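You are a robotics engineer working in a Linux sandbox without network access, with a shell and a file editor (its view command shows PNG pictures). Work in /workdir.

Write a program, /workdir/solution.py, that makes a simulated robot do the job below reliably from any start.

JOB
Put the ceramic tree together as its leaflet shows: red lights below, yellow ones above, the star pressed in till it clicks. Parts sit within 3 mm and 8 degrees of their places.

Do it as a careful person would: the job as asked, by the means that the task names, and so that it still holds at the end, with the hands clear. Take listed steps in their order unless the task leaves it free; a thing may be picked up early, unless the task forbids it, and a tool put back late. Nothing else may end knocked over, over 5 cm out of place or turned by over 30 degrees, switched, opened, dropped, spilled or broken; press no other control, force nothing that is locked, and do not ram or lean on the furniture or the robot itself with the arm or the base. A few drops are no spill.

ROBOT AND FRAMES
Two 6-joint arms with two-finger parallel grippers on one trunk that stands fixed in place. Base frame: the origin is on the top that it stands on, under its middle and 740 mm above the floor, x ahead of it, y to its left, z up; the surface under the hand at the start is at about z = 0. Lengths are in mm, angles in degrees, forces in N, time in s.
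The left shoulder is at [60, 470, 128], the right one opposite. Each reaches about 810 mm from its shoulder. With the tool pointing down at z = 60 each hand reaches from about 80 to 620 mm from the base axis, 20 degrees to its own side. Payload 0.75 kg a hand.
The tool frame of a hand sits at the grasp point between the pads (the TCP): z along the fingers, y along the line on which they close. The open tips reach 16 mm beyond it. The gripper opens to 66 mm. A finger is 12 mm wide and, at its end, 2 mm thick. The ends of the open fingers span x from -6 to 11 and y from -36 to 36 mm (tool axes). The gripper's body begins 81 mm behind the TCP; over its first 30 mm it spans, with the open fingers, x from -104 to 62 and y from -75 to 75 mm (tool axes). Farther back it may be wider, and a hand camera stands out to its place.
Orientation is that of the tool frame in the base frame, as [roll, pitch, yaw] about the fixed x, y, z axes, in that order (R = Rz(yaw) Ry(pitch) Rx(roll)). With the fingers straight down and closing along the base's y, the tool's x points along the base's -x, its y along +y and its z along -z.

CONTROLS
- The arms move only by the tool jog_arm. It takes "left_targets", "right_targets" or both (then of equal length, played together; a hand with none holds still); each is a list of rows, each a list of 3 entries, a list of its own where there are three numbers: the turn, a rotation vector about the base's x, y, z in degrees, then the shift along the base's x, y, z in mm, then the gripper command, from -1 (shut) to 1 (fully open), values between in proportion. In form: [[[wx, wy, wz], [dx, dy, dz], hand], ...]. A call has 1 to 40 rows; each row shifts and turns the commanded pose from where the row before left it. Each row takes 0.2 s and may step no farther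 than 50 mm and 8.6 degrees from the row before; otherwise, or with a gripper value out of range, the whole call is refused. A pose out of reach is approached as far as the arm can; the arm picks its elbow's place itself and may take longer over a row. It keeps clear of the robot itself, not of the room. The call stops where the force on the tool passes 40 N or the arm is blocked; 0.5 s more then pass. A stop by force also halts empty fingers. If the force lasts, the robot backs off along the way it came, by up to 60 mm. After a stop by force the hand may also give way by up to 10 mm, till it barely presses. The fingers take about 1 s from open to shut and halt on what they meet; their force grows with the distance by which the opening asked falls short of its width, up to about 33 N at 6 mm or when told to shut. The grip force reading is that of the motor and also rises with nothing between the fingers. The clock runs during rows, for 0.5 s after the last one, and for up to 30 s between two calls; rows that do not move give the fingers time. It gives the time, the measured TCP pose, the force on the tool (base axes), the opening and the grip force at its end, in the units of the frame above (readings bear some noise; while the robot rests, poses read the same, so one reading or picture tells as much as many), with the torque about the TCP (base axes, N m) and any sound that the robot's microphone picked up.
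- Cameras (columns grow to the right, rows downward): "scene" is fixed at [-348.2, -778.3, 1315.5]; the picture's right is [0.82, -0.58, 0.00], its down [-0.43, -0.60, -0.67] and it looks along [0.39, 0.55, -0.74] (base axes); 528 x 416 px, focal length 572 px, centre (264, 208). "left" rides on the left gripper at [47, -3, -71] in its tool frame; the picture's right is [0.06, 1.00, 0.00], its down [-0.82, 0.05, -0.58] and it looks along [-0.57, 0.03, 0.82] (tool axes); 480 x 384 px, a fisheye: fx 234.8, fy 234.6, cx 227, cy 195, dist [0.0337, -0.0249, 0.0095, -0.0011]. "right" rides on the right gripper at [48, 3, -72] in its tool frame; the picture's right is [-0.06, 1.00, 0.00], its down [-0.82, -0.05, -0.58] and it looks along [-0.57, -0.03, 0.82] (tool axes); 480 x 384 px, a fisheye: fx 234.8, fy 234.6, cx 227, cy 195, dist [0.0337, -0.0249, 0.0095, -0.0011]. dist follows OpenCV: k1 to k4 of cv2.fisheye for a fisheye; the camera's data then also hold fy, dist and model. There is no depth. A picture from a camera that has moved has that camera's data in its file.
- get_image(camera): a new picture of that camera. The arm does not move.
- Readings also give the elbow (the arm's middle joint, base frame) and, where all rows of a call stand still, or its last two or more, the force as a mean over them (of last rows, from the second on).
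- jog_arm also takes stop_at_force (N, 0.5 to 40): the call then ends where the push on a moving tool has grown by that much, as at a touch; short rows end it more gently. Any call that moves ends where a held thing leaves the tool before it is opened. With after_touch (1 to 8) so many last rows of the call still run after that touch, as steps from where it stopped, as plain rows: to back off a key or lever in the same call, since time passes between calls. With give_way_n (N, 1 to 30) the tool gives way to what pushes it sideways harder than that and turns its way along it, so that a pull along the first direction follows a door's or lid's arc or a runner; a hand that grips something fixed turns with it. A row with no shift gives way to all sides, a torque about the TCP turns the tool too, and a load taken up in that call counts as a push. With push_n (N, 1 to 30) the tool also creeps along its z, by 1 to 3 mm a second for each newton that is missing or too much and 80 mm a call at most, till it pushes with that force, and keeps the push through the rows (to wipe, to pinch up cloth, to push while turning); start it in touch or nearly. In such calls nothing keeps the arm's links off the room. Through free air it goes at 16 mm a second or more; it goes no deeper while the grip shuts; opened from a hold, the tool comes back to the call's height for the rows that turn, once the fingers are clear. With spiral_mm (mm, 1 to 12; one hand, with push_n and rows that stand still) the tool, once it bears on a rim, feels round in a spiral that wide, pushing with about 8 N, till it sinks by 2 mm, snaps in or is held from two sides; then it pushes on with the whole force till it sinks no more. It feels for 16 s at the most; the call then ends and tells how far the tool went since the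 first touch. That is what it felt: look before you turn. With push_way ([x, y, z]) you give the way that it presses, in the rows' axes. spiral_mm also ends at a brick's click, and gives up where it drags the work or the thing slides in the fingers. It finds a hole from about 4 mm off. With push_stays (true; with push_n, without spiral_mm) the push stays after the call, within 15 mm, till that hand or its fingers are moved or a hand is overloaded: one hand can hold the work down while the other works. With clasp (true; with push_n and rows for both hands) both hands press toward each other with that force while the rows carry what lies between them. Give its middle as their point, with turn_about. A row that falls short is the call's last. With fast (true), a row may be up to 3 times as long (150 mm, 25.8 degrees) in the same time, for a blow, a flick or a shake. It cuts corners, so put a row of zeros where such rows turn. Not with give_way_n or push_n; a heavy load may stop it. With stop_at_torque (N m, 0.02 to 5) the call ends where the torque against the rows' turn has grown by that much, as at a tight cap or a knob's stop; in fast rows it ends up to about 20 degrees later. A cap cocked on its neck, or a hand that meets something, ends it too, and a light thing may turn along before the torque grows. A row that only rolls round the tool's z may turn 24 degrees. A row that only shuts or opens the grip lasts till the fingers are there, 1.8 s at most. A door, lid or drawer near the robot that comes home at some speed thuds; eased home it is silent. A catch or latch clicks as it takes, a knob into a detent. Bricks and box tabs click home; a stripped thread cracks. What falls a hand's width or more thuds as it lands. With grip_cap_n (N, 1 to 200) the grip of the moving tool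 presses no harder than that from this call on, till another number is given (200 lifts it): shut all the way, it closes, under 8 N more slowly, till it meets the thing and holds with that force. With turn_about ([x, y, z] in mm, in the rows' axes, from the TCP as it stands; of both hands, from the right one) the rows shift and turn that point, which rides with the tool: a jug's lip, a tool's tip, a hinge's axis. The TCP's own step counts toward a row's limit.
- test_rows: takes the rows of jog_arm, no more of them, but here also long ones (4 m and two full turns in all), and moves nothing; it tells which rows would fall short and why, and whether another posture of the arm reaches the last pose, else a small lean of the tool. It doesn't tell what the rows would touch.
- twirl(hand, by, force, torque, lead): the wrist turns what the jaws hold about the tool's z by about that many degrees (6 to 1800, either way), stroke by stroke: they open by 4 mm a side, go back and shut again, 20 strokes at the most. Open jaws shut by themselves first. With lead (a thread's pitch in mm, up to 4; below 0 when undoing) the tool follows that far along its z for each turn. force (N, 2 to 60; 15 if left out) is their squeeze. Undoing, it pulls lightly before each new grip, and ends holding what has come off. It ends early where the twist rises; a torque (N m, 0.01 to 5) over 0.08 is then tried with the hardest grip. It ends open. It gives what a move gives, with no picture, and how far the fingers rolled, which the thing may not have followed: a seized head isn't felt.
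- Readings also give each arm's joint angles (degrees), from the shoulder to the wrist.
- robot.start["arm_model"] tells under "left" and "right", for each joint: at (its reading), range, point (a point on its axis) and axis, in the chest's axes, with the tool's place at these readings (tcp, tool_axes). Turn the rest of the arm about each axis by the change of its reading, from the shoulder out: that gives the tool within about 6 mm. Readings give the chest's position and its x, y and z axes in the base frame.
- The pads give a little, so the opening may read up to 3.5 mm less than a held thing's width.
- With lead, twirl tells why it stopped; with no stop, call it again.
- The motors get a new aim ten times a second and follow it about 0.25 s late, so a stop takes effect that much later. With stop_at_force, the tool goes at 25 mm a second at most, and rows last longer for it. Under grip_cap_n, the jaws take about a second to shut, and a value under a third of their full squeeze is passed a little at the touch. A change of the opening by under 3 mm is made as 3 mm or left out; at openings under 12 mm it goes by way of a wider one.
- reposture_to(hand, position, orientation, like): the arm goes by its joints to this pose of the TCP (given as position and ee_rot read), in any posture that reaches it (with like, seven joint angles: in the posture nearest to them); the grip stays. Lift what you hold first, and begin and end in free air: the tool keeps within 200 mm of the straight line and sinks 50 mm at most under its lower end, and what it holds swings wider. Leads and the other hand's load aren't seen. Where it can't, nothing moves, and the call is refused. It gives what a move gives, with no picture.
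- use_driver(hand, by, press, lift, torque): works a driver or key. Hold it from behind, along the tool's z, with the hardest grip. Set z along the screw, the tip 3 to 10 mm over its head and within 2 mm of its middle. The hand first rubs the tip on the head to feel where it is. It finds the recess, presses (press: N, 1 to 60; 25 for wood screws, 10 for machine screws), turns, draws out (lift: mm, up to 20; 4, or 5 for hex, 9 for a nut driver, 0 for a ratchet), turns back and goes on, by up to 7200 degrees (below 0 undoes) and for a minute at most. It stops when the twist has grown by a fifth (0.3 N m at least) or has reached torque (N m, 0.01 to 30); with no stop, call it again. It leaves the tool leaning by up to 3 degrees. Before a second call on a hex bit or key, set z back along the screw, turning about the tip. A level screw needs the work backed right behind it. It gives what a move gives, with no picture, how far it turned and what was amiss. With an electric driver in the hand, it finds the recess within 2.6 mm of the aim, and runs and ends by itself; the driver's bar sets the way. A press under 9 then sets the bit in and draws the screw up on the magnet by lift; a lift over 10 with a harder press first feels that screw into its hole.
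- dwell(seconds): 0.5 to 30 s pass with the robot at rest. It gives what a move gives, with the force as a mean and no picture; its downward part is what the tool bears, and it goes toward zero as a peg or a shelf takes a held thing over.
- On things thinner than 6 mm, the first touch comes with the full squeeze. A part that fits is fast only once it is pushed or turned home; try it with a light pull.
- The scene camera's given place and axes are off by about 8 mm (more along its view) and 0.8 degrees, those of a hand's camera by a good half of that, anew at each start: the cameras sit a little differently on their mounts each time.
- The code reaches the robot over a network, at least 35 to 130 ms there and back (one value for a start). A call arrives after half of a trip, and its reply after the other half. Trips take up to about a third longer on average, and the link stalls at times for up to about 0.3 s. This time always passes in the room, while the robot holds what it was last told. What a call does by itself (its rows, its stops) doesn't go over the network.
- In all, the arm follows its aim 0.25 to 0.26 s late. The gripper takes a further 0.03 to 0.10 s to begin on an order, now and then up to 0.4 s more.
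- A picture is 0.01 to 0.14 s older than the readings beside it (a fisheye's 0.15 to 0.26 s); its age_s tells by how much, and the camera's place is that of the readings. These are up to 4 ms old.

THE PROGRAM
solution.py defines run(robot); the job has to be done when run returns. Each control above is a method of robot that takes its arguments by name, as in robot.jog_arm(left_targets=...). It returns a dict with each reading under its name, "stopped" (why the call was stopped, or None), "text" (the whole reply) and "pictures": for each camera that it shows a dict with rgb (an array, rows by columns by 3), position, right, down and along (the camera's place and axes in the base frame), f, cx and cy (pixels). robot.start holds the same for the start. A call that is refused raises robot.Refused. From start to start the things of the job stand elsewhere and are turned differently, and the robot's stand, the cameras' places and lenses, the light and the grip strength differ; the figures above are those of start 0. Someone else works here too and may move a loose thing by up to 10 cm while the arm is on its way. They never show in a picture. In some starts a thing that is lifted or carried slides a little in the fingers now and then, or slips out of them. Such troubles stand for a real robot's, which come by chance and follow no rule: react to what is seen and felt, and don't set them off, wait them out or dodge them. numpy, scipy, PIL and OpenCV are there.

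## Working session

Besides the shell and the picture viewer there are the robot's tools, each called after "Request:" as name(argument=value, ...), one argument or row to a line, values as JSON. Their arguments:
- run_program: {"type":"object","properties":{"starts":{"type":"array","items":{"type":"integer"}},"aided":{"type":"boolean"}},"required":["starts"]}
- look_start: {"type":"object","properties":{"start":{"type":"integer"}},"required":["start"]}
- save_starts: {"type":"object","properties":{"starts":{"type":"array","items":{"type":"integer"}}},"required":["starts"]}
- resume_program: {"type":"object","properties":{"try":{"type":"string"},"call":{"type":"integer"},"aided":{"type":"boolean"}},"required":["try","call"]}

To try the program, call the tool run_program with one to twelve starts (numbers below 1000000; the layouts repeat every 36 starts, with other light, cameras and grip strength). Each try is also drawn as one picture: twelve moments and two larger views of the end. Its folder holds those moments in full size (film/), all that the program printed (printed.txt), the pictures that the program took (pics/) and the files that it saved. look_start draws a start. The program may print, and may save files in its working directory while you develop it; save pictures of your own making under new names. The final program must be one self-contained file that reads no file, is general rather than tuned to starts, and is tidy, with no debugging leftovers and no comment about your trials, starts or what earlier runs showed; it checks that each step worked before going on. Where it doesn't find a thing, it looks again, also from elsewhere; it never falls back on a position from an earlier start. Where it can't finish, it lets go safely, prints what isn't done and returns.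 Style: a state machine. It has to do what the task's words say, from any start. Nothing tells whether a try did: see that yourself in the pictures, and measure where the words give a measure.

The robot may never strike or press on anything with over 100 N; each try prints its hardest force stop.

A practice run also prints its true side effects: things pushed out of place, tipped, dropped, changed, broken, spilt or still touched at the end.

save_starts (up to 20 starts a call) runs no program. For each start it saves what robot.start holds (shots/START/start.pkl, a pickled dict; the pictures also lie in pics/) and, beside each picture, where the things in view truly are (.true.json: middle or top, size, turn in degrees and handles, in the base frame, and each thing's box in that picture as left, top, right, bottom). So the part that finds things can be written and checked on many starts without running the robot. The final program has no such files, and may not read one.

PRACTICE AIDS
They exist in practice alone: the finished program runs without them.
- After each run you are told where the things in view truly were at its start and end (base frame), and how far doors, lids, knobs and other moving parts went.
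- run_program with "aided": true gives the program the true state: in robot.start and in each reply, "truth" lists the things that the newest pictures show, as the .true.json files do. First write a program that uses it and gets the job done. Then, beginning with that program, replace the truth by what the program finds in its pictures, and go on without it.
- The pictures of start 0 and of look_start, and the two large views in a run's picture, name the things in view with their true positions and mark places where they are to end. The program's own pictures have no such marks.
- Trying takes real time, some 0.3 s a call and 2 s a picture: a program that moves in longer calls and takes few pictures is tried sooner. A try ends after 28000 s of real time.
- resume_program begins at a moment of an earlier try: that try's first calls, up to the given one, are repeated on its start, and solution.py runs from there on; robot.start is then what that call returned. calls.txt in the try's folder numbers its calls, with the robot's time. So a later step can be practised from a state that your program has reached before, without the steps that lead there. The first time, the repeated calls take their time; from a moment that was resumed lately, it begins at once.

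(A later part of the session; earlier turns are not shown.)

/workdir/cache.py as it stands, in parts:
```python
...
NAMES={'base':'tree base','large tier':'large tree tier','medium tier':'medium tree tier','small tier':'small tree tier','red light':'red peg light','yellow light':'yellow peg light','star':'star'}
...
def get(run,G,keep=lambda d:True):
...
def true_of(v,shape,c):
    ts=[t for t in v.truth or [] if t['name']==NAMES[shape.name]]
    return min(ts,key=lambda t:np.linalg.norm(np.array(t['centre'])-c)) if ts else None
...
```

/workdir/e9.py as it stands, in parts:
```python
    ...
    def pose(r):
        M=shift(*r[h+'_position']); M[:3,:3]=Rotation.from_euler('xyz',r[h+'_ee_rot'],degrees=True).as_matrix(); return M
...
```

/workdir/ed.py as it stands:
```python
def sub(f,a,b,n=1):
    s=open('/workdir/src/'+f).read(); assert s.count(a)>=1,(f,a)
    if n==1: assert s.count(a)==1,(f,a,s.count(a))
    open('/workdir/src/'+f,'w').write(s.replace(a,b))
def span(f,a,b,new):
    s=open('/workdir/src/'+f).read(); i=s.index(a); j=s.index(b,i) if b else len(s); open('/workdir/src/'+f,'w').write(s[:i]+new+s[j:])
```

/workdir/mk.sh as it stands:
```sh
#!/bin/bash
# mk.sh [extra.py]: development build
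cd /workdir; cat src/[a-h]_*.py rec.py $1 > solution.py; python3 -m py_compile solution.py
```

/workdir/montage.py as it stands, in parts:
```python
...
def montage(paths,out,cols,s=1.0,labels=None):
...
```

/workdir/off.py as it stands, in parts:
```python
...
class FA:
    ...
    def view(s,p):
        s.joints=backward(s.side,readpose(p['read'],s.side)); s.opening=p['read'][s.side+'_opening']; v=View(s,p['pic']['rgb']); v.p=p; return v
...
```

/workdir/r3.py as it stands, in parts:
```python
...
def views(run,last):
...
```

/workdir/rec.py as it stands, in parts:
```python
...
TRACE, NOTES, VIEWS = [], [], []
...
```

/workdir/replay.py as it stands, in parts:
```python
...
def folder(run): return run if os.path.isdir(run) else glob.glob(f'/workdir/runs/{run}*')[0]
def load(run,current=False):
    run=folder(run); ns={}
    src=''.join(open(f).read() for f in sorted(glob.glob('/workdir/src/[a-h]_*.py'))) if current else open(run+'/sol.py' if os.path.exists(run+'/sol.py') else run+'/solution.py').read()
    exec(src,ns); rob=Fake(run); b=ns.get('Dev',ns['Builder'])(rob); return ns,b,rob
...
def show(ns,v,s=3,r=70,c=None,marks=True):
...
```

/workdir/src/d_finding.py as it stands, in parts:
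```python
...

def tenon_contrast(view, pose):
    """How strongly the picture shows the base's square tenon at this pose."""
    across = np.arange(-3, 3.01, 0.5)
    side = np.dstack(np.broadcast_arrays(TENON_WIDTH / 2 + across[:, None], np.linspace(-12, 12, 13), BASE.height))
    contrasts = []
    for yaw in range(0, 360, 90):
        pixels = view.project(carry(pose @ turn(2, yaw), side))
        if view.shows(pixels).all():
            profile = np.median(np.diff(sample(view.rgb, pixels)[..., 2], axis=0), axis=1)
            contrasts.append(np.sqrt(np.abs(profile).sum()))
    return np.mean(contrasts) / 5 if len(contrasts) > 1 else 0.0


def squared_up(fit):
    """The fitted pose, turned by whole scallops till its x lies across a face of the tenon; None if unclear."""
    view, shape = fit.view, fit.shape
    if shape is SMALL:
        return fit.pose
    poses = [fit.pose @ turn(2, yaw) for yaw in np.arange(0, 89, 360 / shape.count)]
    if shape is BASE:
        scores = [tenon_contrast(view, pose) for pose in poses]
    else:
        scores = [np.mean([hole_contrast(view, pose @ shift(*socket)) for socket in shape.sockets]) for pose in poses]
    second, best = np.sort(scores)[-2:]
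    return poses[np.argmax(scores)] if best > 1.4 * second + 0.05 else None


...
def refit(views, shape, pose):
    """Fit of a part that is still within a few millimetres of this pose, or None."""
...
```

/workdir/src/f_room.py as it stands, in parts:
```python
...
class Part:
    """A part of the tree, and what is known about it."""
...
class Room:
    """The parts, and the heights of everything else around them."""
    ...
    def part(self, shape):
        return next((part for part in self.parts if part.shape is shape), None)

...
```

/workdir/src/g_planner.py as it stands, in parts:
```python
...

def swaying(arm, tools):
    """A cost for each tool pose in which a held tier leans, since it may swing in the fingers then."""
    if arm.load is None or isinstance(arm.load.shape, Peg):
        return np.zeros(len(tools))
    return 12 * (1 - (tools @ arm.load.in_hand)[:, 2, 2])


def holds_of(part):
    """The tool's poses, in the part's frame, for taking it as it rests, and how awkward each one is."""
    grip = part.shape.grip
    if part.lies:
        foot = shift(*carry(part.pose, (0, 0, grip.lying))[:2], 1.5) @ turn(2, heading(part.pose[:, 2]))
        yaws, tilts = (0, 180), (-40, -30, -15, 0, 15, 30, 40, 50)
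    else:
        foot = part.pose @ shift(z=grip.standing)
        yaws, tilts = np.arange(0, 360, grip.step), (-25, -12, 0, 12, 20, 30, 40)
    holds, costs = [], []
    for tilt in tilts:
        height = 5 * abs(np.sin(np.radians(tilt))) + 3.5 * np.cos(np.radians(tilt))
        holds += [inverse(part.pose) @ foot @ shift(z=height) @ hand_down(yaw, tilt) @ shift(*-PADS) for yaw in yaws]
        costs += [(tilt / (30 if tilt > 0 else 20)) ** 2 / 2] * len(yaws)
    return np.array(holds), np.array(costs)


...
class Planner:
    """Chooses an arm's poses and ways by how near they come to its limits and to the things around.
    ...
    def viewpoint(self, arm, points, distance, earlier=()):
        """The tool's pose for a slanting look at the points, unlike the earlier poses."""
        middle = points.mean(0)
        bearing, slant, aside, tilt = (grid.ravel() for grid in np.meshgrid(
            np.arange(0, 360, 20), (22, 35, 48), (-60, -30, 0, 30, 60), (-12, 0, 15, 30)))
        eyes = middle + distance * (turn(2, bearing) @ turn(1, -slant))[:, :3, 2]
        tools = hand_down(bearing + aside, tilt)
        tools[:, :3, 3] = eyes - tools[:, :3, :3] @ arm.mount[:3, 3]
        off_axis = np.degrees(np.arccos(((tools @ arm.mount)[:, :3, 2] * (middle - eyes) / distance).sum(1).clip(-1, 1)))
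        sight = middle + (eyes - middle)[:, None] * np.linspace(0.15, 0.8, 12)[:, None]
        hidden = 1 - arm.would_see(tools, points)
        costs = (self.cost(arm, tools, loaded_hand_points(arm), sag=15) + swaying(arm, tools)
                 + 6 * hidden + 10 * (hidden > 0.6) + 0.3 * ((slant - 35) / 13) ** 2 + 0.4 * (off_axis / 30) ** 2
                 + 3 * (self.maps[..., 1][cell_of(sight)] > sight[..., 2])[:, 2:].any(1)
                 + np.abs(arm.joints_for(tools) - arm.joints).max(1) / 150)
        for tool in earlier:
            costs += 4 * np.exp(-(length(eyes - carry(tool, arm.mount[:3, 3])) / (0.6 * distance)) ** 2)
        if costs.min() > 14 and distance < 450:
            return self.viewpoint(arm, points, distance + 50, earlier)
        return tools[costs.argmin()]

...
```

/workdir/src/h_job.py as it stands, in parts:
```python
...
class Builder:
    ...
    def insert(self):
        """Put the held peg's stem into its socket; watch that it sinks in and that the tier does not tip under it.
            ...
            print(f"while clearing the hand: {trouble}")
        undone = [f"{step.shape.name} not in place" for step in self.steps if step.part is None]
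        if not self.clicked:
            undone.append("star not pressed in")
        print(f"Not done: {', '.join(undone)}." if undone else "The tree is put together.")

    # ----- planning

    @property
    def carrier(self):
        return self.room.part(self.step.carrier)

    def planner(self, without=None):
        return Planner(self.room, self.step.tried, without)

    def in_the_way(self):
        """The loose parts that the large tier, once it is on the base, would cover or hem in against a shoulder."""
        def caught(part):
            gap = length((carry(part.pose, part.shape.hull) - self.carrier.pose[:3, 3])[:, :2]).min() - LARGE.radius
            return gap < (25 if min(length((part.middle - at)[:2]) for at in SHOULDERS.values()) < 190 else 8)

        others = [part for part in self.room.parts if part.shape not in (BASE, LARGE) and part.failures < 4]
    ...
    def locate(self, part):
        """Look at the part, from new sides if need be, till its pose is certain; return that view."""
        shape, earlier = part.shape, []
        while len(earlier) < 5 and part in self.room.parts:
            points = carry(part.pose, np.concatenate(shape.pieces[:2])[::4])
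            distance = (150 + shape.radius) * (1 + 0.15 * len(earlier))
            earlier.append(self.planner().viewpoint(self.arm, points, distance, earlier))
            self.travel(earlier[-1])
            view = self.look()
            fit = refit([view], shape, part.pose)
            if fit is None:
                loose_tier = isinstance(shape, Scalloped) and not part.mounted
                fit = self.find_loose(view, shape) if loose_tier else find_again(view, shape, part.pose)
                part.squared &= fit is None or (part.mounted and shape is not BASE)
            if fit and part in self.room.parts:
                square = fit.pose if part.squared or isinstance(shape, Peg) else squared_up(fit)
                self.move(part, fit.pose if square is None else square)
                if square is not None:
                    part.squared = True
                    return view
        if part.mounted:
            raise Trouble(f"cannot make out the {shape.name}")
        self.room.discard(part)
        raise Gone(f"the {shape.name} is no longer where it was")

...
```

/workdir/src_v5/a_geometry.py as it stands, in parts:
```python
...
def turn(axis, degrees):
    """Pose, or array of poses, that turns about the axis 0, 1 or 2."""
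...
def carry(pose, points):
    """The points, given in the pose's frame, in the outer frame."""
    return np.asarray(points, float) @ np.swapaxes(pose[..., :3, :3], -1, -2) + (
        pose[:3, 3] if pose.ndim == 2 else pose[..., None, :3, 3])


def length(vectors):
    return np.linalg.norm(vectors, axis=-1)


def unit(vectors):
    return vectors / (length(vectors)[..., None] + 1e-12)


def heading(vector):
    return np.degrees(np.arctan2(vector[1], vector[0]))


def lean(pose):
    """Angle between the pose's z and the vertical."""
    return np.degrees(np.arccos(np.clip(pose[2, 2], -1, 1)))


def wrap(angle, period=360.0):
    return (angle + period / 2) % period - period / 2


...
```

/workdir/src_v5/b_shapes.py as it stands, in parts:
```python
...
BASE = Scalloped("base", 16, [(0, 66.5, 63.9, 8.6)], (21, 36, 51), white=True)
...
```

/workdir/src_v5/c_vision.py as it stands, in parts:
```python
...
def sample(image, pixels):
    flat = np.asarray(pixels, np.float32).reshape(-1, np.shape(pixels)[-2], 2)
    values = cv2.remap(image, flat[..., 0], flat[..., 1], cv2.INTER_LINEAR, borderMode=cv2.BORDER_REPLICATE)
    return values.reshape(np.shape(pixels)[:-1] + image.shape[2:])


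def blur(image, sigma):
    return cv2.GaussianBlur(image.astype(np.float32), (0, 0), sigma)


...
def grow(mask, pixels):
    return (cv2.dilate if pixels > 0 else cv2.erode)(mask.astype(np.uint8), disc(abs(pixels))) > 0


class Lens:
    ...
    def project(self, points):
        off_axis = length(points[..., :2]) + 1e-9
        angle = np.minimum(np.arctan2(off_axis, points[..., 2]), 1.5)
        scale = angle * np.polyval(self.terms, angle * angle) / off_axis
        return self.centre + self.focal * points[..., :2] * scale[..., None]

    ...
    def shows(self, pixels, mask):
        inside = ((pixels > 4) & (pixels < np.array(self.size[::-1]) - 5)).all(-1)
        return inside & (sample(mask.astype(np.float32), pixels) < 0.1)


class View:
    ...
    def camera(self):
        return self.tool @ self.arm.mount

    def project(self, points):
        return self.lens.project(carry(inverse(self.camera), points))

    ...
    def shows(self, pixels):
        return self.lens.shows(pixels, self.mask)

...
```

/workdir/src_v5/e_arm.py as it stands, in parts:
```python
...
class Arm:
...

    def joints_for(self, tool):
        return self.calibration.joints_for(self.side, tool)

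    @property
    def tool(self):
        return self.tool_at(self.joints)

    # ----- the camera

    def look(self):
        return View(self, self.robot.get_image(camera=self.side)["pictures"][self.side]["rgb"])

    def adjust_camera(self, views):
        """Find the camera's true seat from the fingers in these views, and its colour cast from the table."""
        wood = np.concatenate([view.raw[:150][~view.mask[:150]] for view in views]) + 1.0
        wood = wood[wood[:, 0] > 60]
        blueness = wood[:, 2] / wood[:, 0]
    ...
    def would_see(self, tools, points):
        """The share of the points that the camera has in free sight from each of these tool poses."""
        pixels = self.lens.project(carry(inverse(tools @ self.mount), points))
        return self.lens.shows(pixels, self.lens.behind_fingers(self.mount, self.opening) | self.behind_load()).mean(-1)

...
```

View /workdir/tmp/a.png

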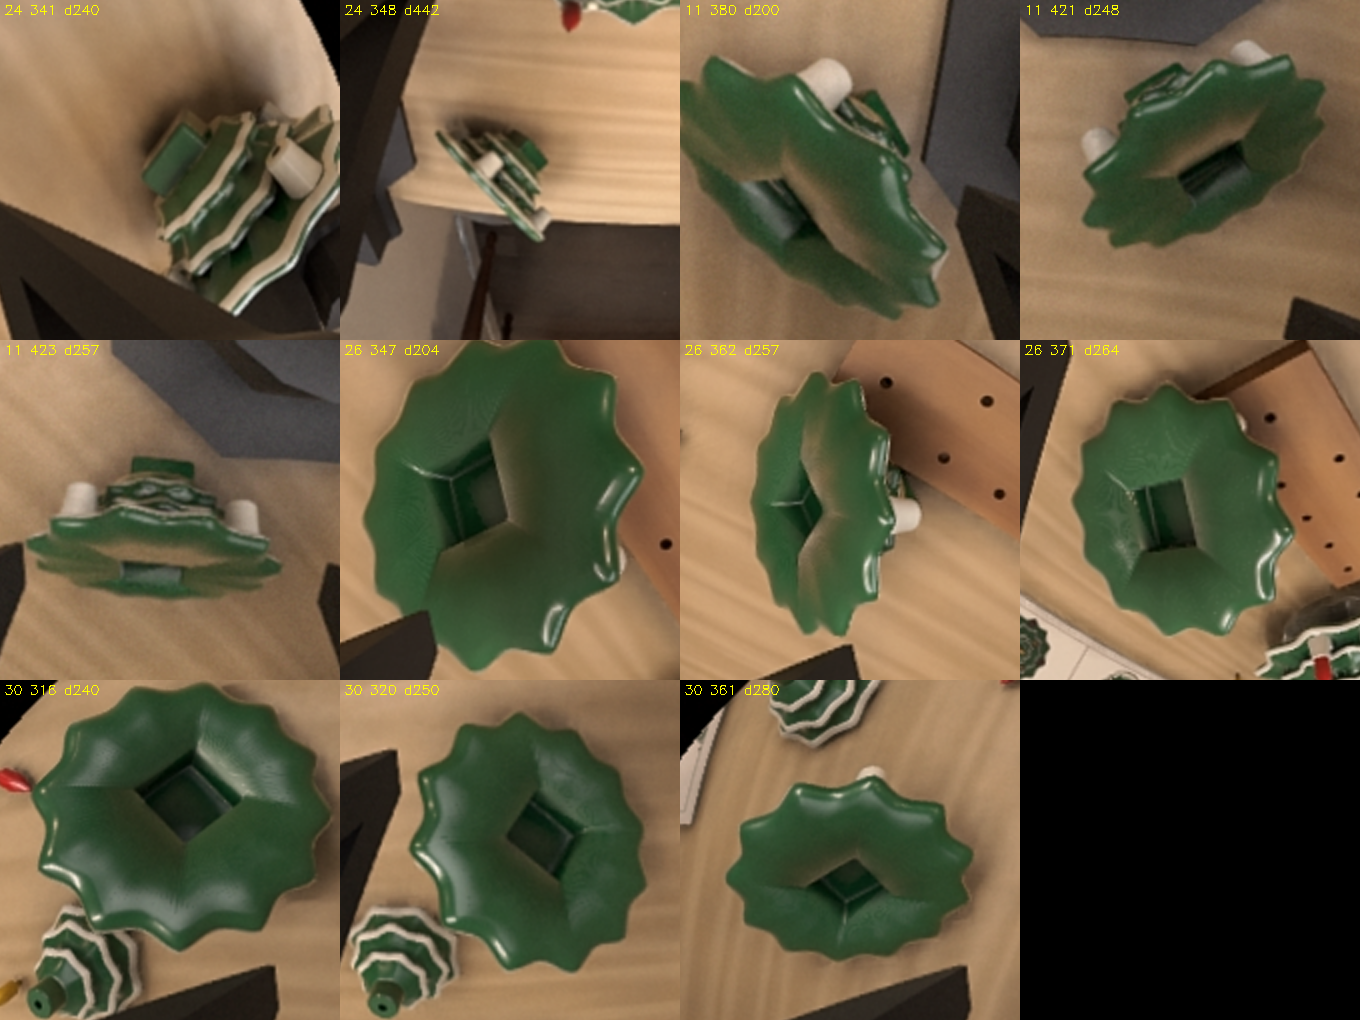

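```bash
cd /workdir; cat > /tmp/e1.py <<'E'
import sys; sys.path.insert(0,'/workdir')
from ed import *
sub('g_planner.py','''def holds_of(''','''def loftiness(arm, tools):
    """A cost for each tool pose in which a held tier hangs high, since ceramics are best carried low."""
    if arm.load is None or isinstance(arm.load.shape, Peg):
        return np.zeros(len(tools))
    return np.clip((tools @ arm.load.in_hand)[:, 2, 3] / 25 - 2, 0, 5)


def holds_of(''')
sub('g_planner.py','''(22, 35, 48), (-60''','''(22, 35, 48, 58), (-60''')
sub('g_planner.py','''sag=15) + swaying(arm, tools)
''','''sag=15) + swaying(arm, tools) + loftiness(arm, tools)
''')
E
python3 /tmp/e1.py; cat > f3.py <<'E'
"""in-hand viewpoints of recorded runs, old and new"""
from cache import *
G=globals(); NOTES=[]; exec(''.join(open(f).read() for f in sorted(glob.glob('src/[a-h]_*.py'))),G)
for run in sys.argv[1:]:
  for v in get(run,G,lambda d:d['by']=='locate' and d['load'] and 'tier' in d['load']):
    room=Room(); room.bare,room.timber=v.room
    for sh,p,m in v.parts: room.parts.append(Part(sh,p))
    c=room.part(v.step.carrier); pl=Planner(room,[]); arm=v.arm
    points = carry(c.pose, np.concatenate(c.shape.pieces[:2])[::4])
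    t=pl.viewpoint(arm,points,150+c.shape.radius)
    def d(t):
        p=t@v.in_hand; e=carry(t,arm.mount[:3,3])-points.mean(0)
        return 'off %3.0f z %3.0f lean %2.0f slant %2.0f seen %.2f'%(length((p-c.pose)[:2,3]),p[2,3],lean(p),np.degrees(np.arccos(unit(e)[2])),arm.would_see(t[None],points)[0])
    print(run[-4:],v.load.name[:5],d(v.tool),'|',d(t))
E
export OMP_NUM_THREADS=1 OPENBLAS_NUM_THREADS=1; python3 f3.py 027_start28 027_start15 027_start18 027_start23 026_start12 026_start19
```

```text
rt28 large off 189 z  46 lean 12 slant 48 seen 0.75 | off 189 z  44 lean 12 slant 48 seen 0.75
rt28 mediu off  93 z 122 lean 14 slant 35 seen 0.50 | off  92 z 122 lean 15 slant 35 seen 0.50
rt28 small off 117 z 146 lean 16 slant 35 seen 0.84 | off 131 z 113 lean 15 slant 48 seen 0.88
rt15 large off 192 z  41 lean 12 slant 48 seen 0.84 | off 188 z  40 lean 12 slant 48 seen 0.84
rt15 mediu off 130 z 109 lean 12 slant 34 seen 0.50 | off 132 z 106 lean 12 slant 35 seen 0.50
rt15 small off 138 z 117 lean 16 slant 48 seen 0.97 | off 135 z 115 lean 14 slant 48 seen 0.97
rt18 large off 194 z  49 lean 12 slant 48 seen 1.00 | off 191 z  47 lean 12 slant 48 seen 1.00
rt18 mediu off 122 z 111 lean  0 slant 35 seen 0.50 | off 123 z 111 lean  0 slant 35 seen 0.50
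rt18 small off 137 z 119 lean 14 slant 48 seen 1.00 | off 138 z 119 lean 14 slant 48 seen 1.00
rt23 large off 180 z  39 lean 12 slant 48 seen 0.66 | off 181 z  37 lean 12 slant 48 seen 0.78
rt23 mediu off 124 z 125 lean 25 slant 35 seen 0.47 | off 124 z 122 lean 25 slant 35 seen 0.50
rt23 small off 141 z 111 lean 12 slant 48 seen 1.00 | off 141 z 111 lean 12 slant 48 seen 1.00
rt12 large off 161 z  41 lean 11 slant 48 seen 0.53 | off 163 z  39 lean 10 slant 48 seen 0.59
rt12 mediu off 119 z 122 lean  4 slant 35 seen 0.34 | off 120 z 119 lean  3 slant 35 seen 0.59
rt12 small off 140 z 116 lean 16 slant 48 seen 1.00 | off 139 z 115 lean 15 slant 48 seen 1.00
rt19 large off 180 z  52 lean 14 slant 48 seen 0.72 | off 179 z  54 lean 15 slant 48 seen 0.72
rt19 mediu off 118 z 108 lean  5 slant 35 seen 0.44 | off 117 z 109 lean  5 slant 35 seen 0.47
rt19 mediu off 137 z 140 lean  4 slant 35 seen 0.53 | off 117 z 109 lean  5 slant 35 seen 0.41
rt19 small off 113 z 139 lean 14 slant 35 seen 0.75 | off 136 z 107 lean 15 slant 48 seen 0.78
```

```bash
cd /workdir; cat > /tmp/e1.py <<'E'
import sys; sys.path.insert(0,'/workdir')
from ed import *
sub('g_planner.py','''        bearing, slant, aside, tilt = (grid.ravel() for grid in np.meshgrid(
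            np.arange(0, 360, 20), (22, 35, 48, 58), (-60, -30, 0, 30, 60), (-12, 0, 15, 30)))
        eyes = middle + distance * (turn(2, bearing) @ turn(1, -slant))[:, :3, 2]
''','''        bearing, slant, aside, tilt = (grid.ravel() for grid in np.meshgrid(
            np.arange(0, 360, 20), (22, 35, 48, 58, 66), (-60, -30, 0, 30, 60), (-12, 0, 15, 30)))
        eyes = middle + distance * (turn(2, bearing) @ turn(1, -slant))[:, :3, 2]
''')
E
python3 /tmp/e1.py; sed -i 's/    t=pl.viewpoint(arm,points,150+c.shape.radius)/    t=pl.viewpoint(arm,points,DD)/; s/^for run in/DD=float(os.environ["DD"])\nfor run in/; s/,d(v.tool),.|.,d(t))/,d(t))/' f3.py; export OMP_NUM_THREADS=1 OPENBLAS_NUM_THREADS=1; paste <(DD=240 python3 f3.py 027_start28 027_start15 027_start18 027_start23 026_start12) <(DD=275 python3 f3.py 027_start28 027_start15 027_start18 027_start23 026_start12 | cut -c11-)
```

```text
rt28 large off 131 z  66 lean  0 slant 35 seen 0.47	 off 193 z  48 lean 12 slant 48 seen 0.75
rt28 mediu off 131 z 104 lean  0 slant 35 seen 0.50	 off 193 z  53 lean  0 slant 58 seen 0.75
rt28 small off 163 z  79 lean  0 slant 58 seen 0.62	 off 192 z  98 lean  0 slant 58 seen 0.62
rt15 large off 127 z  62 lean  0 slant 35 seen 0.50	 off 192 z  43 lean 12 slant 48 seen 0.88
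rt15 mediu off 130 z 103 lean 12 slant 35 seen 0.50	 off 202 z  53 lean 12 slant 58 seen 0.62
rt15 small off 150 z 129 lean 14 slant 48 seen 1.00	 off 191 z  99 lean  1 slant 58 seen 0.62
rt18 large off 153 z  47 lean 15 slant 48 seen 0.62	 off 195 z  51 lean 12 slant 48 seen 1.00
rt18 mediu off 121 z 108 lean  0 slant 35 seen 0.47	 off 194 z  57 lean  0 slant 58 seen 0.62
rt18 small off 153 z 134 lean 14 slant 48 seen 1.00	 off 205 z 119 lean 14 slant 58 seen 0.91
rt23 large off 156 z  43 lean 15 slant 48 seen 0.75	 off 185 z  41 lean 12 slant 48 seen 0.84
rt23 mediu off 122 z 119 lean 25 slant 35 seen 0.50	 off 193 z  68 lean 25 slant 58 seen 0.62
rt23 small off 179 z  92 lean 12 slant 58 seen 0.97	 off 206 z 111 lean 12 slant 58 seen 1.00
rt12 large off 118 z  67 lean 22 slant 35 seen 0.50	 off 167 z  43 lean 10 slant 48 seen 0.59
rt12 mediu off 119 z 116 lean  3 slant 35 seen 0.47	 off 179 z 104 lean  3 slant 48 seen 0.84
rt12 small off 176 z  96 lean 15 slant 58 seen 0.97	 off 204 z 115 lean 15 slant 58 seen 1.00
```

```bash
cd /workdir; cat > /tmp/e1.py <<'E'
import sys; sys.path.insert(0,'/workdir')
from ed import *
sub('g_planner.py','(22, 35, 48, 58, 66)','(22, 35, 48, 58)')
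sub('h_job.py','''            distance = (150 + shape.radius) * (1 + 0.15 * len(earlier))
            earlier.append(self.planner().viewpoint(self.arm, points, distance, earlier))
''','''            earlier.append(self.planner().viewpoint(self.arm, points, distance * (1 + 0.15 * len(earlier)), earlier))
''')
sub('h_job.py','''        shape, earlier = part.shape, []
''','''        shape, earlier = part.shape, []
        distance = 275 if self.arm.holds_tier else 150 + shape.radius
''')
sub('e_arm.py','''    # ----- the camera
''','''    @property
    def holds_tier(self):
        return self.load is not None and isinstance(self.load.shape, Scalloped)

    # ----- the camera
''')
span('g_planner.py','def swaying','def holds_of','''def swaying(arm, tools):
    """A cost for each tool pose in which a held tier leans, since it may swing in the fingers then."""
    return 12 * (1 - (tools @ arm.load.in_hand)[:, 2, 2]) if arm.holds_tier else np.zeros(len(tools))


def loftiness(arm, tools):
    """A cost for each tool pose in which a held tier hangs high, since ceramics are best carried low."""
    return np.clip((tools @ arm.load.in_hand)[:, 2, 3] / 25 - 2, 0, 5) if arm.holds_tier else np.zeros(len(tools))


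''')
E
python3 /tmp/e1.py; cat > f4.py <<'E'
"""f4.py runs: aiming error of tiers at the hover"""
from cache import *
G=globals(); NOTES=[]; exec(''.join(open(f).read() for f in sorted(glob.glob('src/[a-h]_*.py'))),G)
E=[]
for run in sys.argv[1:]:
  st,log=pickle.load(open(folder(run)+'/rec.pkl','rb')); out=[]
  for v in get(run,G,lambda d:d['by']=='stack'):
    c=[p for s,p,m in v.parts if s is v.step.carrier][0]; p=v.tool@v.in_hand; t=true_of(v,v.load,0); tc=None
    for n,k,r in log[:v.call]:
        if n=='get_image': tc=next((x for x in r['truth'] if x['name']==NAMES[v.step.carrier.name]),tc)
    if t and tc:
        e=(np.array(t['centre'])-tc['centre'])[:2]-(carry(p,(0,0,v.load.height/2))-c[:3,3])[:2]; E.append(length(e)); out.append(f'{v.load.name[0]} {length(e):.1f}')
  print(run[-11:],*out,end=' | ')
print('\nrms',np.sqrt(np.mean(np.square(E))))
E
export OMP_NUM_THREADS=1 OPENBLAS_NUM_THREADS=1; python3 f4.py 027_start28 027_start15 027_start18 027_start23 026_start12 026_start19 026_start6 026_start8; sed -i "s/N = {.*/N = {'large tier': 0, 'medium tier': 2, 'small tier': 3, 'star': 2, 'red light': 0, 'yellow light': 0}/" x4.py; ./mk.sh x4.py
```

```text
027_start28 l 0.5 m 1.6 s 0.8 s 0.6 | 027_start15 l 1.3 m 1.4 s 2.1 | 027_start18 l 2.0 m 1.1 s 0.9 | 027_start23 l 1.3 m 2.1 s 0.8 s 0.3 | 026_start12 l 1.1 m 1.5 s 2.0 s 1.7 | 026_start19 l 0.6 m 1.6 s 0.8 | 026_start6 l 1.0 m 0.4 s 1.0 | 026_start8 l 1.3 m 1.6 s 0.9 s 1.0 | 
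rms 1.2900480440576567
```

```bash
cd /workdir; export OMP_NUM_THREADS=1 OPENBLAS_NUM_THREADS=1; cat > f5.py <<'E'
from cache import *
G=globals(); NOTES=[]; exec(''.join(open(f).read() for f in sorted(glob.glob('src/[a-h]_*.py'))),G)
ims=[];L=[]
for v in get('027_start18',G,lambda d:d['call']<90):
    p=[p for s,p,m in v.parts if s is BASE][0]; t=true_of(v,BASE,0)
    f=refit([v],BASE,p); 
    if f: print(v.call,'q%.2f'%f.quality,np.round([tenon_contrast(v,f.pose@turn(2,y)) for y in np.arange(0,89,22.5)],2),'yaw',round(heading(f.pose[:,0])),t and t['yaw'])
    else: print(v.call,None)
    ims.append(show(G,v,2,65,v.project(carry(p,[(0,0,35)]))[0],False)); L.append(str(v.call))
montage(ims[:10],'tmp/a.png',5,1,L[:10])
E
python3 f5.py
```

```text
28 q1.00 [0.81 0.98 1.28 0.86] yaw -9 126.0
30 q1.00 [0.85 0.96 1.25 0.89] yaw -9 126.0
32 q1.00 [0.84 0.93 1.29 0.93] yaw -9 126.0
35 q1.00 [1.19 1.26 1.61 1.24] yaw -8 126.0
37 q1.00 [1.14 1.23 1.62 1.28] yaw -9 126.0
41 q0.99 [0.95 1.23 1.54 0.99] yaw -8 126.0
43 q0.99 [1.04 1.16 1.52 1.18] yaw -8 126.0
46 q1.00 [0.79 0.86 1.22 0.97] yaw -9 126.0
48 q1.00 [1.15 1.2  1.56 1.29] yaw -9 126.0
50 q1.00 [1.19 1.22 1.58 1.35] yaw -8 126.0
54 q1.00 [0.78 0.83 1.3  0.93] yaw -9 126.0
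56 q0.97 [0.91 1.09 1.47 1.  ] yaw -9 126.0
59 q1.00 [0.81 0.88 1.24 0.98] yaw -8 126.0
61 q1.00 [1.09 1.26 1.32 1.19] yaw -8 126.0
63 q1.00 [1.12 1.13 1.56 1.26] yaw -9 126.0
67 q0.99 [0.95 1.3  1.56 0.98] yaw -9 126.0
69 q0.99 [1.02 1.14 1.53 1.12] yaw -9 126.0
72 q1.00 [0.74 0.85 1.25 0.9 ] yaw -9 126.0
74 q1.00 [1.21 1.24 1.68 1.34] yaw -9 126.0
77 q1.00 [0.79 0.86 1.14 0.95] yaw -9 126.0
81 q1.00 [0.89 0.91 1.26 0.96] yaw -9 126.0
83 q1.00 [0.71 0.96 1.6  0.83] yaw -8 126.0
85 None
88 q1.00 [0. 0. 0. 0.] yaw 36 126.0
```

View /workdir/tmp/a.png

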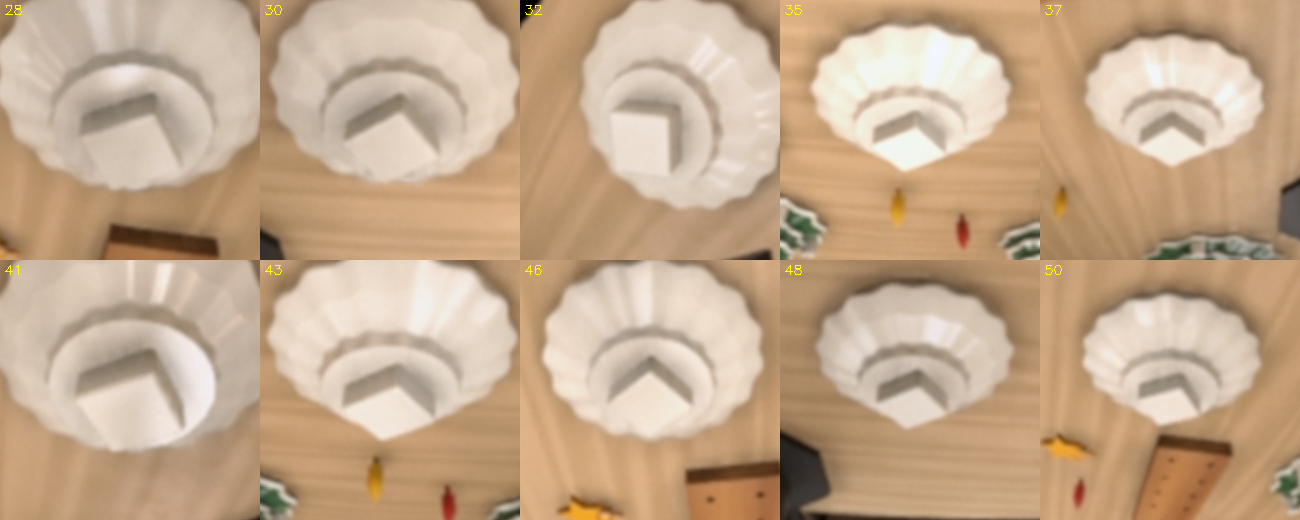

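```bash
cd /workdir; export OMP_NUM_THREADS=1 OPENBLAS_NUM_THREADS=1; cat > /tmp/e1.py <<'E'
import sys; sys.path.insert(0,'/workdir')
from ed import *
span('d_finding.py','def tenon_contrast','def squared_up','''def tenon_alignment(view, pose):
    """How well the edges round the top of the base's square tenon run along the axes of this pose; 1 at best."""
    steps = np.arange(-26, 26.1, 0.5)
    plane = np.dstack(np.broadcast_arrays(steps[:, None], steps, BASE.height))
    pixels = view.project(carry(pose, plane))
    along_x, along_y = np.gradient(blur(sample(view.rgb, pixels)[..., 2], 2))
    near_edges = (np.abs(length(plane[..., :2]) - 19) < 4) & grow(view.shows(pixels), -5)
    weights = np.hypot(along_x, along_y) * near_edges
    return (weights * np.cos(4 * np.arctan2(along_y, along_x))).sum() / (weights.sum() + 200)


''')
sub('d_finding.py','tenon_contrast(view, pose) for','tenon_alignment(view, pose) for')
E
python3 /tmp/e1.py; cat > f5.py <<'E'
from cache import *
G=globals(); NOTES=[]; exec(''.join(open(f).read() for f in sorted(glob.glob('src/[a-h]_*.py'))),G)
R=[]
for run in sorted(glob.glob('runs/02[3-8]_*')):
  if not os.path.exists(run+'/views.pkl'): continue
  for v in get(run,G,lambda d:d['call']<90 and d['step']==0 and d['by']=='locate'):
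    p=[p for s,p,m in v.parts if s is BASE][0]; t=true_of(v,BASE,0)
    f=refit([v],BASE,p)
    if f and t:
        P=[f.pose@turn(2,y) for y in np.arange(0,89,22.5)]; s=np.array([tenon_alignment(v,q) for q in P]); k=np.argmin([abs(wrap(heading(q[:,0])-t['yaw'],90)) for q in P])
        R.append((s[k],np.delete(s,k).max(),f.share_seen,length(v.camera[:3,3]-p[:3,3]),bool(v.load)))
R=np.array(R); print(len(R)); ok=R[:,0]>1.4*R[:,1]+.05; print('ok',ok.mean()); print(np.percentile(R[:,0],[0,5,25,50,100]),np.percentile(R[:,1],[0,50,75,95,100])); print(R[R[:,0]<2*R[:,1]+.15])
E
python3 f5.py
```

```text
112
ok 0.8928571428571429
[0.   0.   0.42 0.51 0.77] [-0.    0.06  0.11  0.2   0.23]
[[  0.12   0.12   0.54 238.16   0.  ]
 [  0.47   0.17   1.   225.75   0.  ]
 [  0.     0.     0.59 319.28   0.  ]
 [  0.29   0.15   0.43 272.04   1.  ]
 [  0.     0.     0.23 371.75   0.  ]
 [  0.48   0.18   1.   226.46   0.  ]
 [  0.23   0.21   0.42 272.87   1.  ]
 [  0.     0.     0.2  443.15   0.  ]
 [  0.     0.     0.37 139.31   0.  ]
 [  0.     0.     0.61 352.75   0.  ]
 [  0.27   0.16   0.42 271.87   1.  ]
 [  0.41   0.21   1.   225.46   0.  ]
 [  0.     0.     0.29 344.89   0.  ]
 [  0.52   0.23   1.   219.47   0.  ]
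 [  0.52   0.23   1.   221.38   0.  ]
 [  0.     0.     0.26 404.48   0.  ]
 [  0.     0.     0.11 344.65   0.  ]
 [  0.36   0.22   0.47 327.25   0.  ]
 [  0.33   0.13   1.   224.31   0.  ]
 [  0.     0.     0.31 282.5    0.  ]]
```

```bash
cd /workdir; ./mk.sh x4.py
```

```text
(no output)
```

Request:
run_program(
  starts=[31,32,35,30],
  aided=true,
)

```text
start 31: the program ran to its end; ended at 1072 s after 620 calls; force stops 0; side effects: none; picture: runs/029_start31/film.png
truly, at the start (base frame, mm): tree base middle [377.0, 267.0, 26.0], turned -85.0 degrees; large tree tier middle [245.0, 630.0, 33.0], turned -9.0 degrees; red peg light middle [211.0, 61.0, 19.0], turned 155.0 degrees; red peg light middle [205.0, 6.0, 19.0], turned 75.0 degrees; red peg light middle [228.0, 220.0, 19.0], turned 111.0 degrees; red peg light middle [552.0, 282.0, 19.0], turned 87.0 degrees; medium tree tier middle [434.0, 55.0, 31.0], turned -113.0 degrees; yellow peg light middle [236.0, 301.0, 19.0], turned -38.0 degrees; yellow peg light middle [504.0, 320.0, 19.0], turned 100.0 degrees; yellow peg light middle [514.0, 198.0, 19.0], turned -22.0 degrees; yellow peg light middle [184.0, 363.0, 19.0], turned -141.0 degrees; small tree tier middle [422.0, 480.0, 30.0], turned 124.0 degrees; star middle [143.0, 231.0, 6.0], turned -117.0 degrees; clock back middle [365.0, -430.0, 28.0], turned -90.0 degrees; clock dial middle [445.0, -665.0, 7.0], turned -115.0 degrees; clock leaflet middle [674.0, -460.0, 133.0], turned -90.0 degrees
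truly, at the end (base frame, mm): tree base middle [377.0, 267.0, 26.0], turned -85.0 degrees; large tree tier middle [377.0, 268.0, 69.0], turned 5.0 degrees; medium tree tier middle [376.0, 268.0, 117.0], turned -86.0 degrees; small tree tier middle [376.0, 268.0, 162.0], turned 4.0 degrees; star middle [-52.0, 347.0, 4.0], turned -125.0 degrees; clock back middle [365.0, -430.0, 28.0], turned -90.0 degrees; clock dial middle [445.0, -665.0, 7.0], turned -115.0 degrees; clock leaflet middle [674.0, -460.0, 133.0], turned -90.0 degrees; short teal ray middle [332.0, -180.0, 14.0], turned 88.0 degrees; long brown ray middle [285.0, -166.0, 14.0], turned 88.0 degrees
medium tier: dev drop 158 off, z 111
the medium tier has slipped out of the fingers
small tier: dev drop 208 off, z 144
the small tier has slipped out of the fingers
star: dev drop 217 off, z 212
the star has slipped out of the fingers
star: found no star
star: found no star
star: found no star
Not done: star not in place, star not pressed in.

start 32: the program ran to its end; ended at 1167 s after 645 calls; force stops 0; side effects: none; picture: runs/029_start32/film.png
truly, at the start (base frame, mm): tree base middle [263.0, 136.0, 26.0], turned 25.0 degrees; large tree tier middle [312.0, 468.0, 33.0], turned 100.0 degrees; red peg light middle [257.0, -207.0, 19.0], turned 51.0 degrees; red peg light middle [373.0, 135.0, 19.0], turned 171.0 degrees; red peg light middle [164.0, -163.0, 19.0], turned -175.0 degrees; red peg light middle [85.0, 100.0, 19.0], turned -99.0 degrees; medium tree tier middle [386.0, -47.0, 31.0], turned 75.0 degrees; yellow peg light middle [473.0, 181.0, 19.0], turned -33.0 degrees; yellow peg light middle [437.0, 136.0, 19.0], turned -1.0 degrees; yellow peg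 light middle [331.0, 316.0, 19.0], turned 167.0 degrees; yellow peg light middle [456.0, 70.0, 19.0], turned 102.0 degrees; small tree tier middle [452.0, 258.0, 30.0], turned -68.0 degrees; star middle [77.0, -195.0, 6.0], turned 73.0 degrees; peg block middle [240.0, -75.0, 8.0], turned -90.0 degrees; long brown ray middle [329.0, -316.0, 14.0], turned 90.0 degrees; long brown ray middle [423.0, -316.0, 14.0], turned 92.0 degrees
truly, at the end (base frame, mm): large tree tier middle [262.0, 136.0, 69.0], turned 24.0 degrees; red peg light middle [335.0, 168.0, 72.0], turned -6.0 degrees; red peg light middle [190.0, 105.0, 72.0], turned 3.0 degrees; red peg light middle [294.0, 63.0, 72.0], turned -46.0 degrees; red peg light middle [230.0, 208.0, 72.0], turned -119.0 degrees; medium tree tier middle [262.0, 137.0, 117.0], turned 23.0 degrees; yellow peg light middle [303.0, -283.0, 8.0], turned 90.0 degrees; yellow peg light middle [213.0, 156.0, 122.0], turned -121.0 degrees; yellow peg light middle [311.0, 117.0, 122.0], turned 87.0 degrees; yellow peg light middle [281.0, 186.0, 122.0], turned -43.0 degrees; small tree tier middle [134.0, -22.0, 22.0], turned -152.0 degrees; star middle [77.0, -195.0, 6.0], turned 73.0 degrees; clock back middle [315.0, -580.0, 28.0], turned -90.0 degrees; short teal ray middle [282.0, -330.0, 14.0], turned 88.0 degrees; long brown ray middle [329.0, -316.0, 14.0], turned 90.0 degrees; short teal ray middle [376.0, -330.0, 14.0], turned 90.0 degrees
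large tier: the left arm stopped: stopped in row 5 (left hand): the held thing left the tool; the commanded pose is now the measured one
the large tier has slipped out of the fingers
medium tier: dev drop 195 off, z 108
the medium tier has slipped out of the fingers
medium tier: the left arm stopped: stopped in row 7 (left hand): the held thing left the tool; the commanded pose is now the measured one
the medium tier has slipped out of the fingers
small tier: dev drop 189 off, z 150
the small tier has slipped out of the fingers
small tier: dev drop 17 off, z 199
the small tier has slipped out of the fingers
small tier: found no small tier
small tier: found no small tier
small tier: found no small tier
Not done: small tier not in place, star not in place, star not pressed in.

start 35: the program ran to its end; ended at 1369 s after 685 calls; force stops 1, the hardest at 46 N; side effects: none; picture: runs/029_start35/film.png
truly, at the start (base frame, mm): tree base middle [297.0, 126.0, 26.0], turned -101.0 degrees; large tree tier middle [264.0, 351.0, 33.0], turned 56.0 degrees; red peg light middle [252.0, 8.0, 19.0], turned -87.0 degrees; red peg light middle [399.0, 141.0, 19.0], turned -33.0 degrees; red peg light middle [414.0, 41.0, 19.0], turned 67.0 degrees; red peg light middle [427.0, -229.0, 19.0], turned -93.0 degrees; medium tree tier middle [464.0, -110.0, 31.0], turned 89.0 degrees; yellow peg light middle [379.0, -263.0, 19.0], turned -37.0 degrees; yellow peg light middle [166.0, -212.0, 19.0], turned 94.0 degrees; yellow peg light middle [446.0, 177.0, 19.0], turned 104.0 degrees; yellow peg light middle [166.0, -136.0, 19.0], turned -156.0 degrees; small tree tier middle [464.0, 268.0, 30.0], turned 153.0 degrees; star middle [351.0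, -133.0, 6.0], turned 134.0 degrees; peg block middle [290.0, -125.0, 8.0], turned -90.0 degrees; long brown ray middle [379.0, -366.0, 14.0], turned 90.0 degrees; long brown ray middle [286.0, -366.0, 14.0], turned 88.0 degrees
truly, at the end (base frame, mm): tree base middle [297.0, 126.0, 26.0], turned -101.0 degrees; large tree tier middle [297.0, 126.0, 69.0], turned -13.0 degrees; red peg light middle [220.0, 143.0, 72.0], turned -166.0 degrees; red peg light middle [374.0, 109.0, 72.0], turned 49.0 degrees; red peg light middle [314.0, 203.0, 72.0], turned 101.0 degrees; red peg light middle [280.0, 49.0, 72.0], turned -152.0 degrees; medium tree tier middle [297.0, 126.0, 117.0], turned -13.0 degrees; yellow peg light middle [252.0, 98.0, 122.0], turned 109.0 degrees; yellow peg light middle [269.0, 171.0, 122.0], turned 98.0 degrees; yellow peg light middle [341.0, 155.0, 122.0], turned 130.0 degrees; yellow peg light middle [325.0, 81.0, 122.0], turned -15.0 degrees; small tree tier middle [212.0, 202.0, 22.0], turned 139.0 degrees; star middle [351.0, -133.0, 6.0], turned 134.0 degrees; short teal ray middle [332.0, -380.0, 14.0], turned 88.0 degrees; long brown ray middle [286.0, -366.0, 14.0], turned 88.0 degrees; clock back middle [366.0, -630.0, 28.0], turned -90.0 degrees
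medium tier: dev drop 180 off, z 84
the medium tier has slipped out of the fingers
medium tier: dev drop 159 off, z 109
the medium tier has slipped out of the fingers
small tier: dev drop 38 off, z 183
the small tier has slipped out of the fingers
small tier: the left arm stopped: stopped in row 27 (left hand): the force on the tool passed its limit at 46 N (the readings are from after the stop); the commanded pose is now the measured one
small tier: found no small tier
small tier: found no small tier
Not done: small tier not in place, star not in place, star not pressed in.

start 30: the program ran to its end; ended at 1753 s after 760 calls; force stops 0; side effects: none; picture: runs/029_start30/film.png
truly, at the start (base frame, mm): tree base middle [236.0, 205.0, 26.0], turned -133.0 degrees; large tree tier middle [311.0, 472.0, 33.0], turned -150.0 degrees; red peg light middle [157.0, 24.0, 19.0], turned -21.0 degrees; red peg light middle [408.0, -94.0, 19.0], turned 15.0 degrees; red peg light middle [161.0, 73.0, 19.0], turned -155.0 degrees; red peg light middle [336.0, 25.0, 19.0], turned 15.0 degrees; medium tree tier middle [438.0, 40.0, 31.0], turned -109.0 degrees; yellow peg light middle [379.0, 187.0, 19.0], turned 111.0 degrees; yellow peg light middle [266.0, 87.0, 19.0], turned -151.0 degrees; yellow peg light middle [410.0, -136.0, 19.0], turned -172.0 degrees; yellow peg light middle [501.0, 202.0, 19.0], turned -33.0 degrees; small tree tier middle [488.0, 281.0, 30.0], turned -29.0 degrees; star middle [187.0, -183.0, 6.0], turned -17.0 degrees; peg block middle [290.0, -25.0, 8.0], turned -90.0 degrees; long brown ray middle [286.0, -266.0, 14.0], turned 88.0 degrees; short teal ray middle [332.0, -280.0, 14.0], turned 88.0 degrees
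truly, at the end (base frame, mm): large tree tier middle [236.0, 205.0, 69.0], turned 47.0 degrees; red peg light middle [294.0, 152.0, 72.0], turned -166.0 degrees; red peg light middle [182.0, 147.0, 72.0], turned 85.0 degrees; red peg light middle [290.0, 263.0, 72.0], turned 56.0 degrees; red peg light middle [178.0, 258.0, 72.0], turned -16.0 degrees; medium tree tier middle [236.0, 204.0, 117.0], turned -43.0 degrees; yellow peg light middle [183.0, 202.0, 122.0], turned -110.0 degrees; yellow peg light middle [233.0, 257.0, 122.0], turned 14.0 degrees; yellow peg light middle [289.0, 207.0, 122.0], turned 86.0 degrees; yellow peg light middle [238.0, 151.0, 122.0], turned -20.0 degrees; small tree tier middle [364.0, 18.0, 22.0], turned -53.0 degrees; star middle [187.0, -183.0, 6.0], turned -17.0 degrees; clock back middle [365.0, -530.0, 28.0], turned -90.0 degrees; short teal ray middle [332.0, -280.0, 14.0], turned 88.0 degrees; long brown ray middle [286.0, -266.0, 14.0], turned 88.0 degrees; long brown ray middle [379.0, -266.0, 14.0], turned 90.0 degrees
red light: the stem missed the socket
medium tier: dev drop 189 off, z 142
the medium tier has slipped out of the fingers
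medium tier: dev drop 1 off, z 132
the medium tier has slipped out of the fingers
yellow light: the yellow light is not where it was
yellow light: the yellow light is not where it was
yellow light: the yellow light is not where it was
yellow light: the yellow light is not where it was
small tier: dev drop 157 off, z 95
the small tier has slipped out of the fingers
small tier: dev drop 123 off, z 195
the small tier has slipped out of the fingers
small tier: the small tier is not where it was
small tier: the small tier is not where it was
small tier: the small tier is not where it was
small tier: the small tier is not where it was
small tier: the small tier is not where it was
small tier: the small tier is not where it was
small tier: the small tier is not where it was
small tier: the small tier is not where it was
small tier: the small tier is not where it was
small tier: the small tier is not where it was
small tier: the small tier is not where it was
small tier: the small tier is not where it was
Not done: small tier not in place, star not in place, star not pressed in.
```

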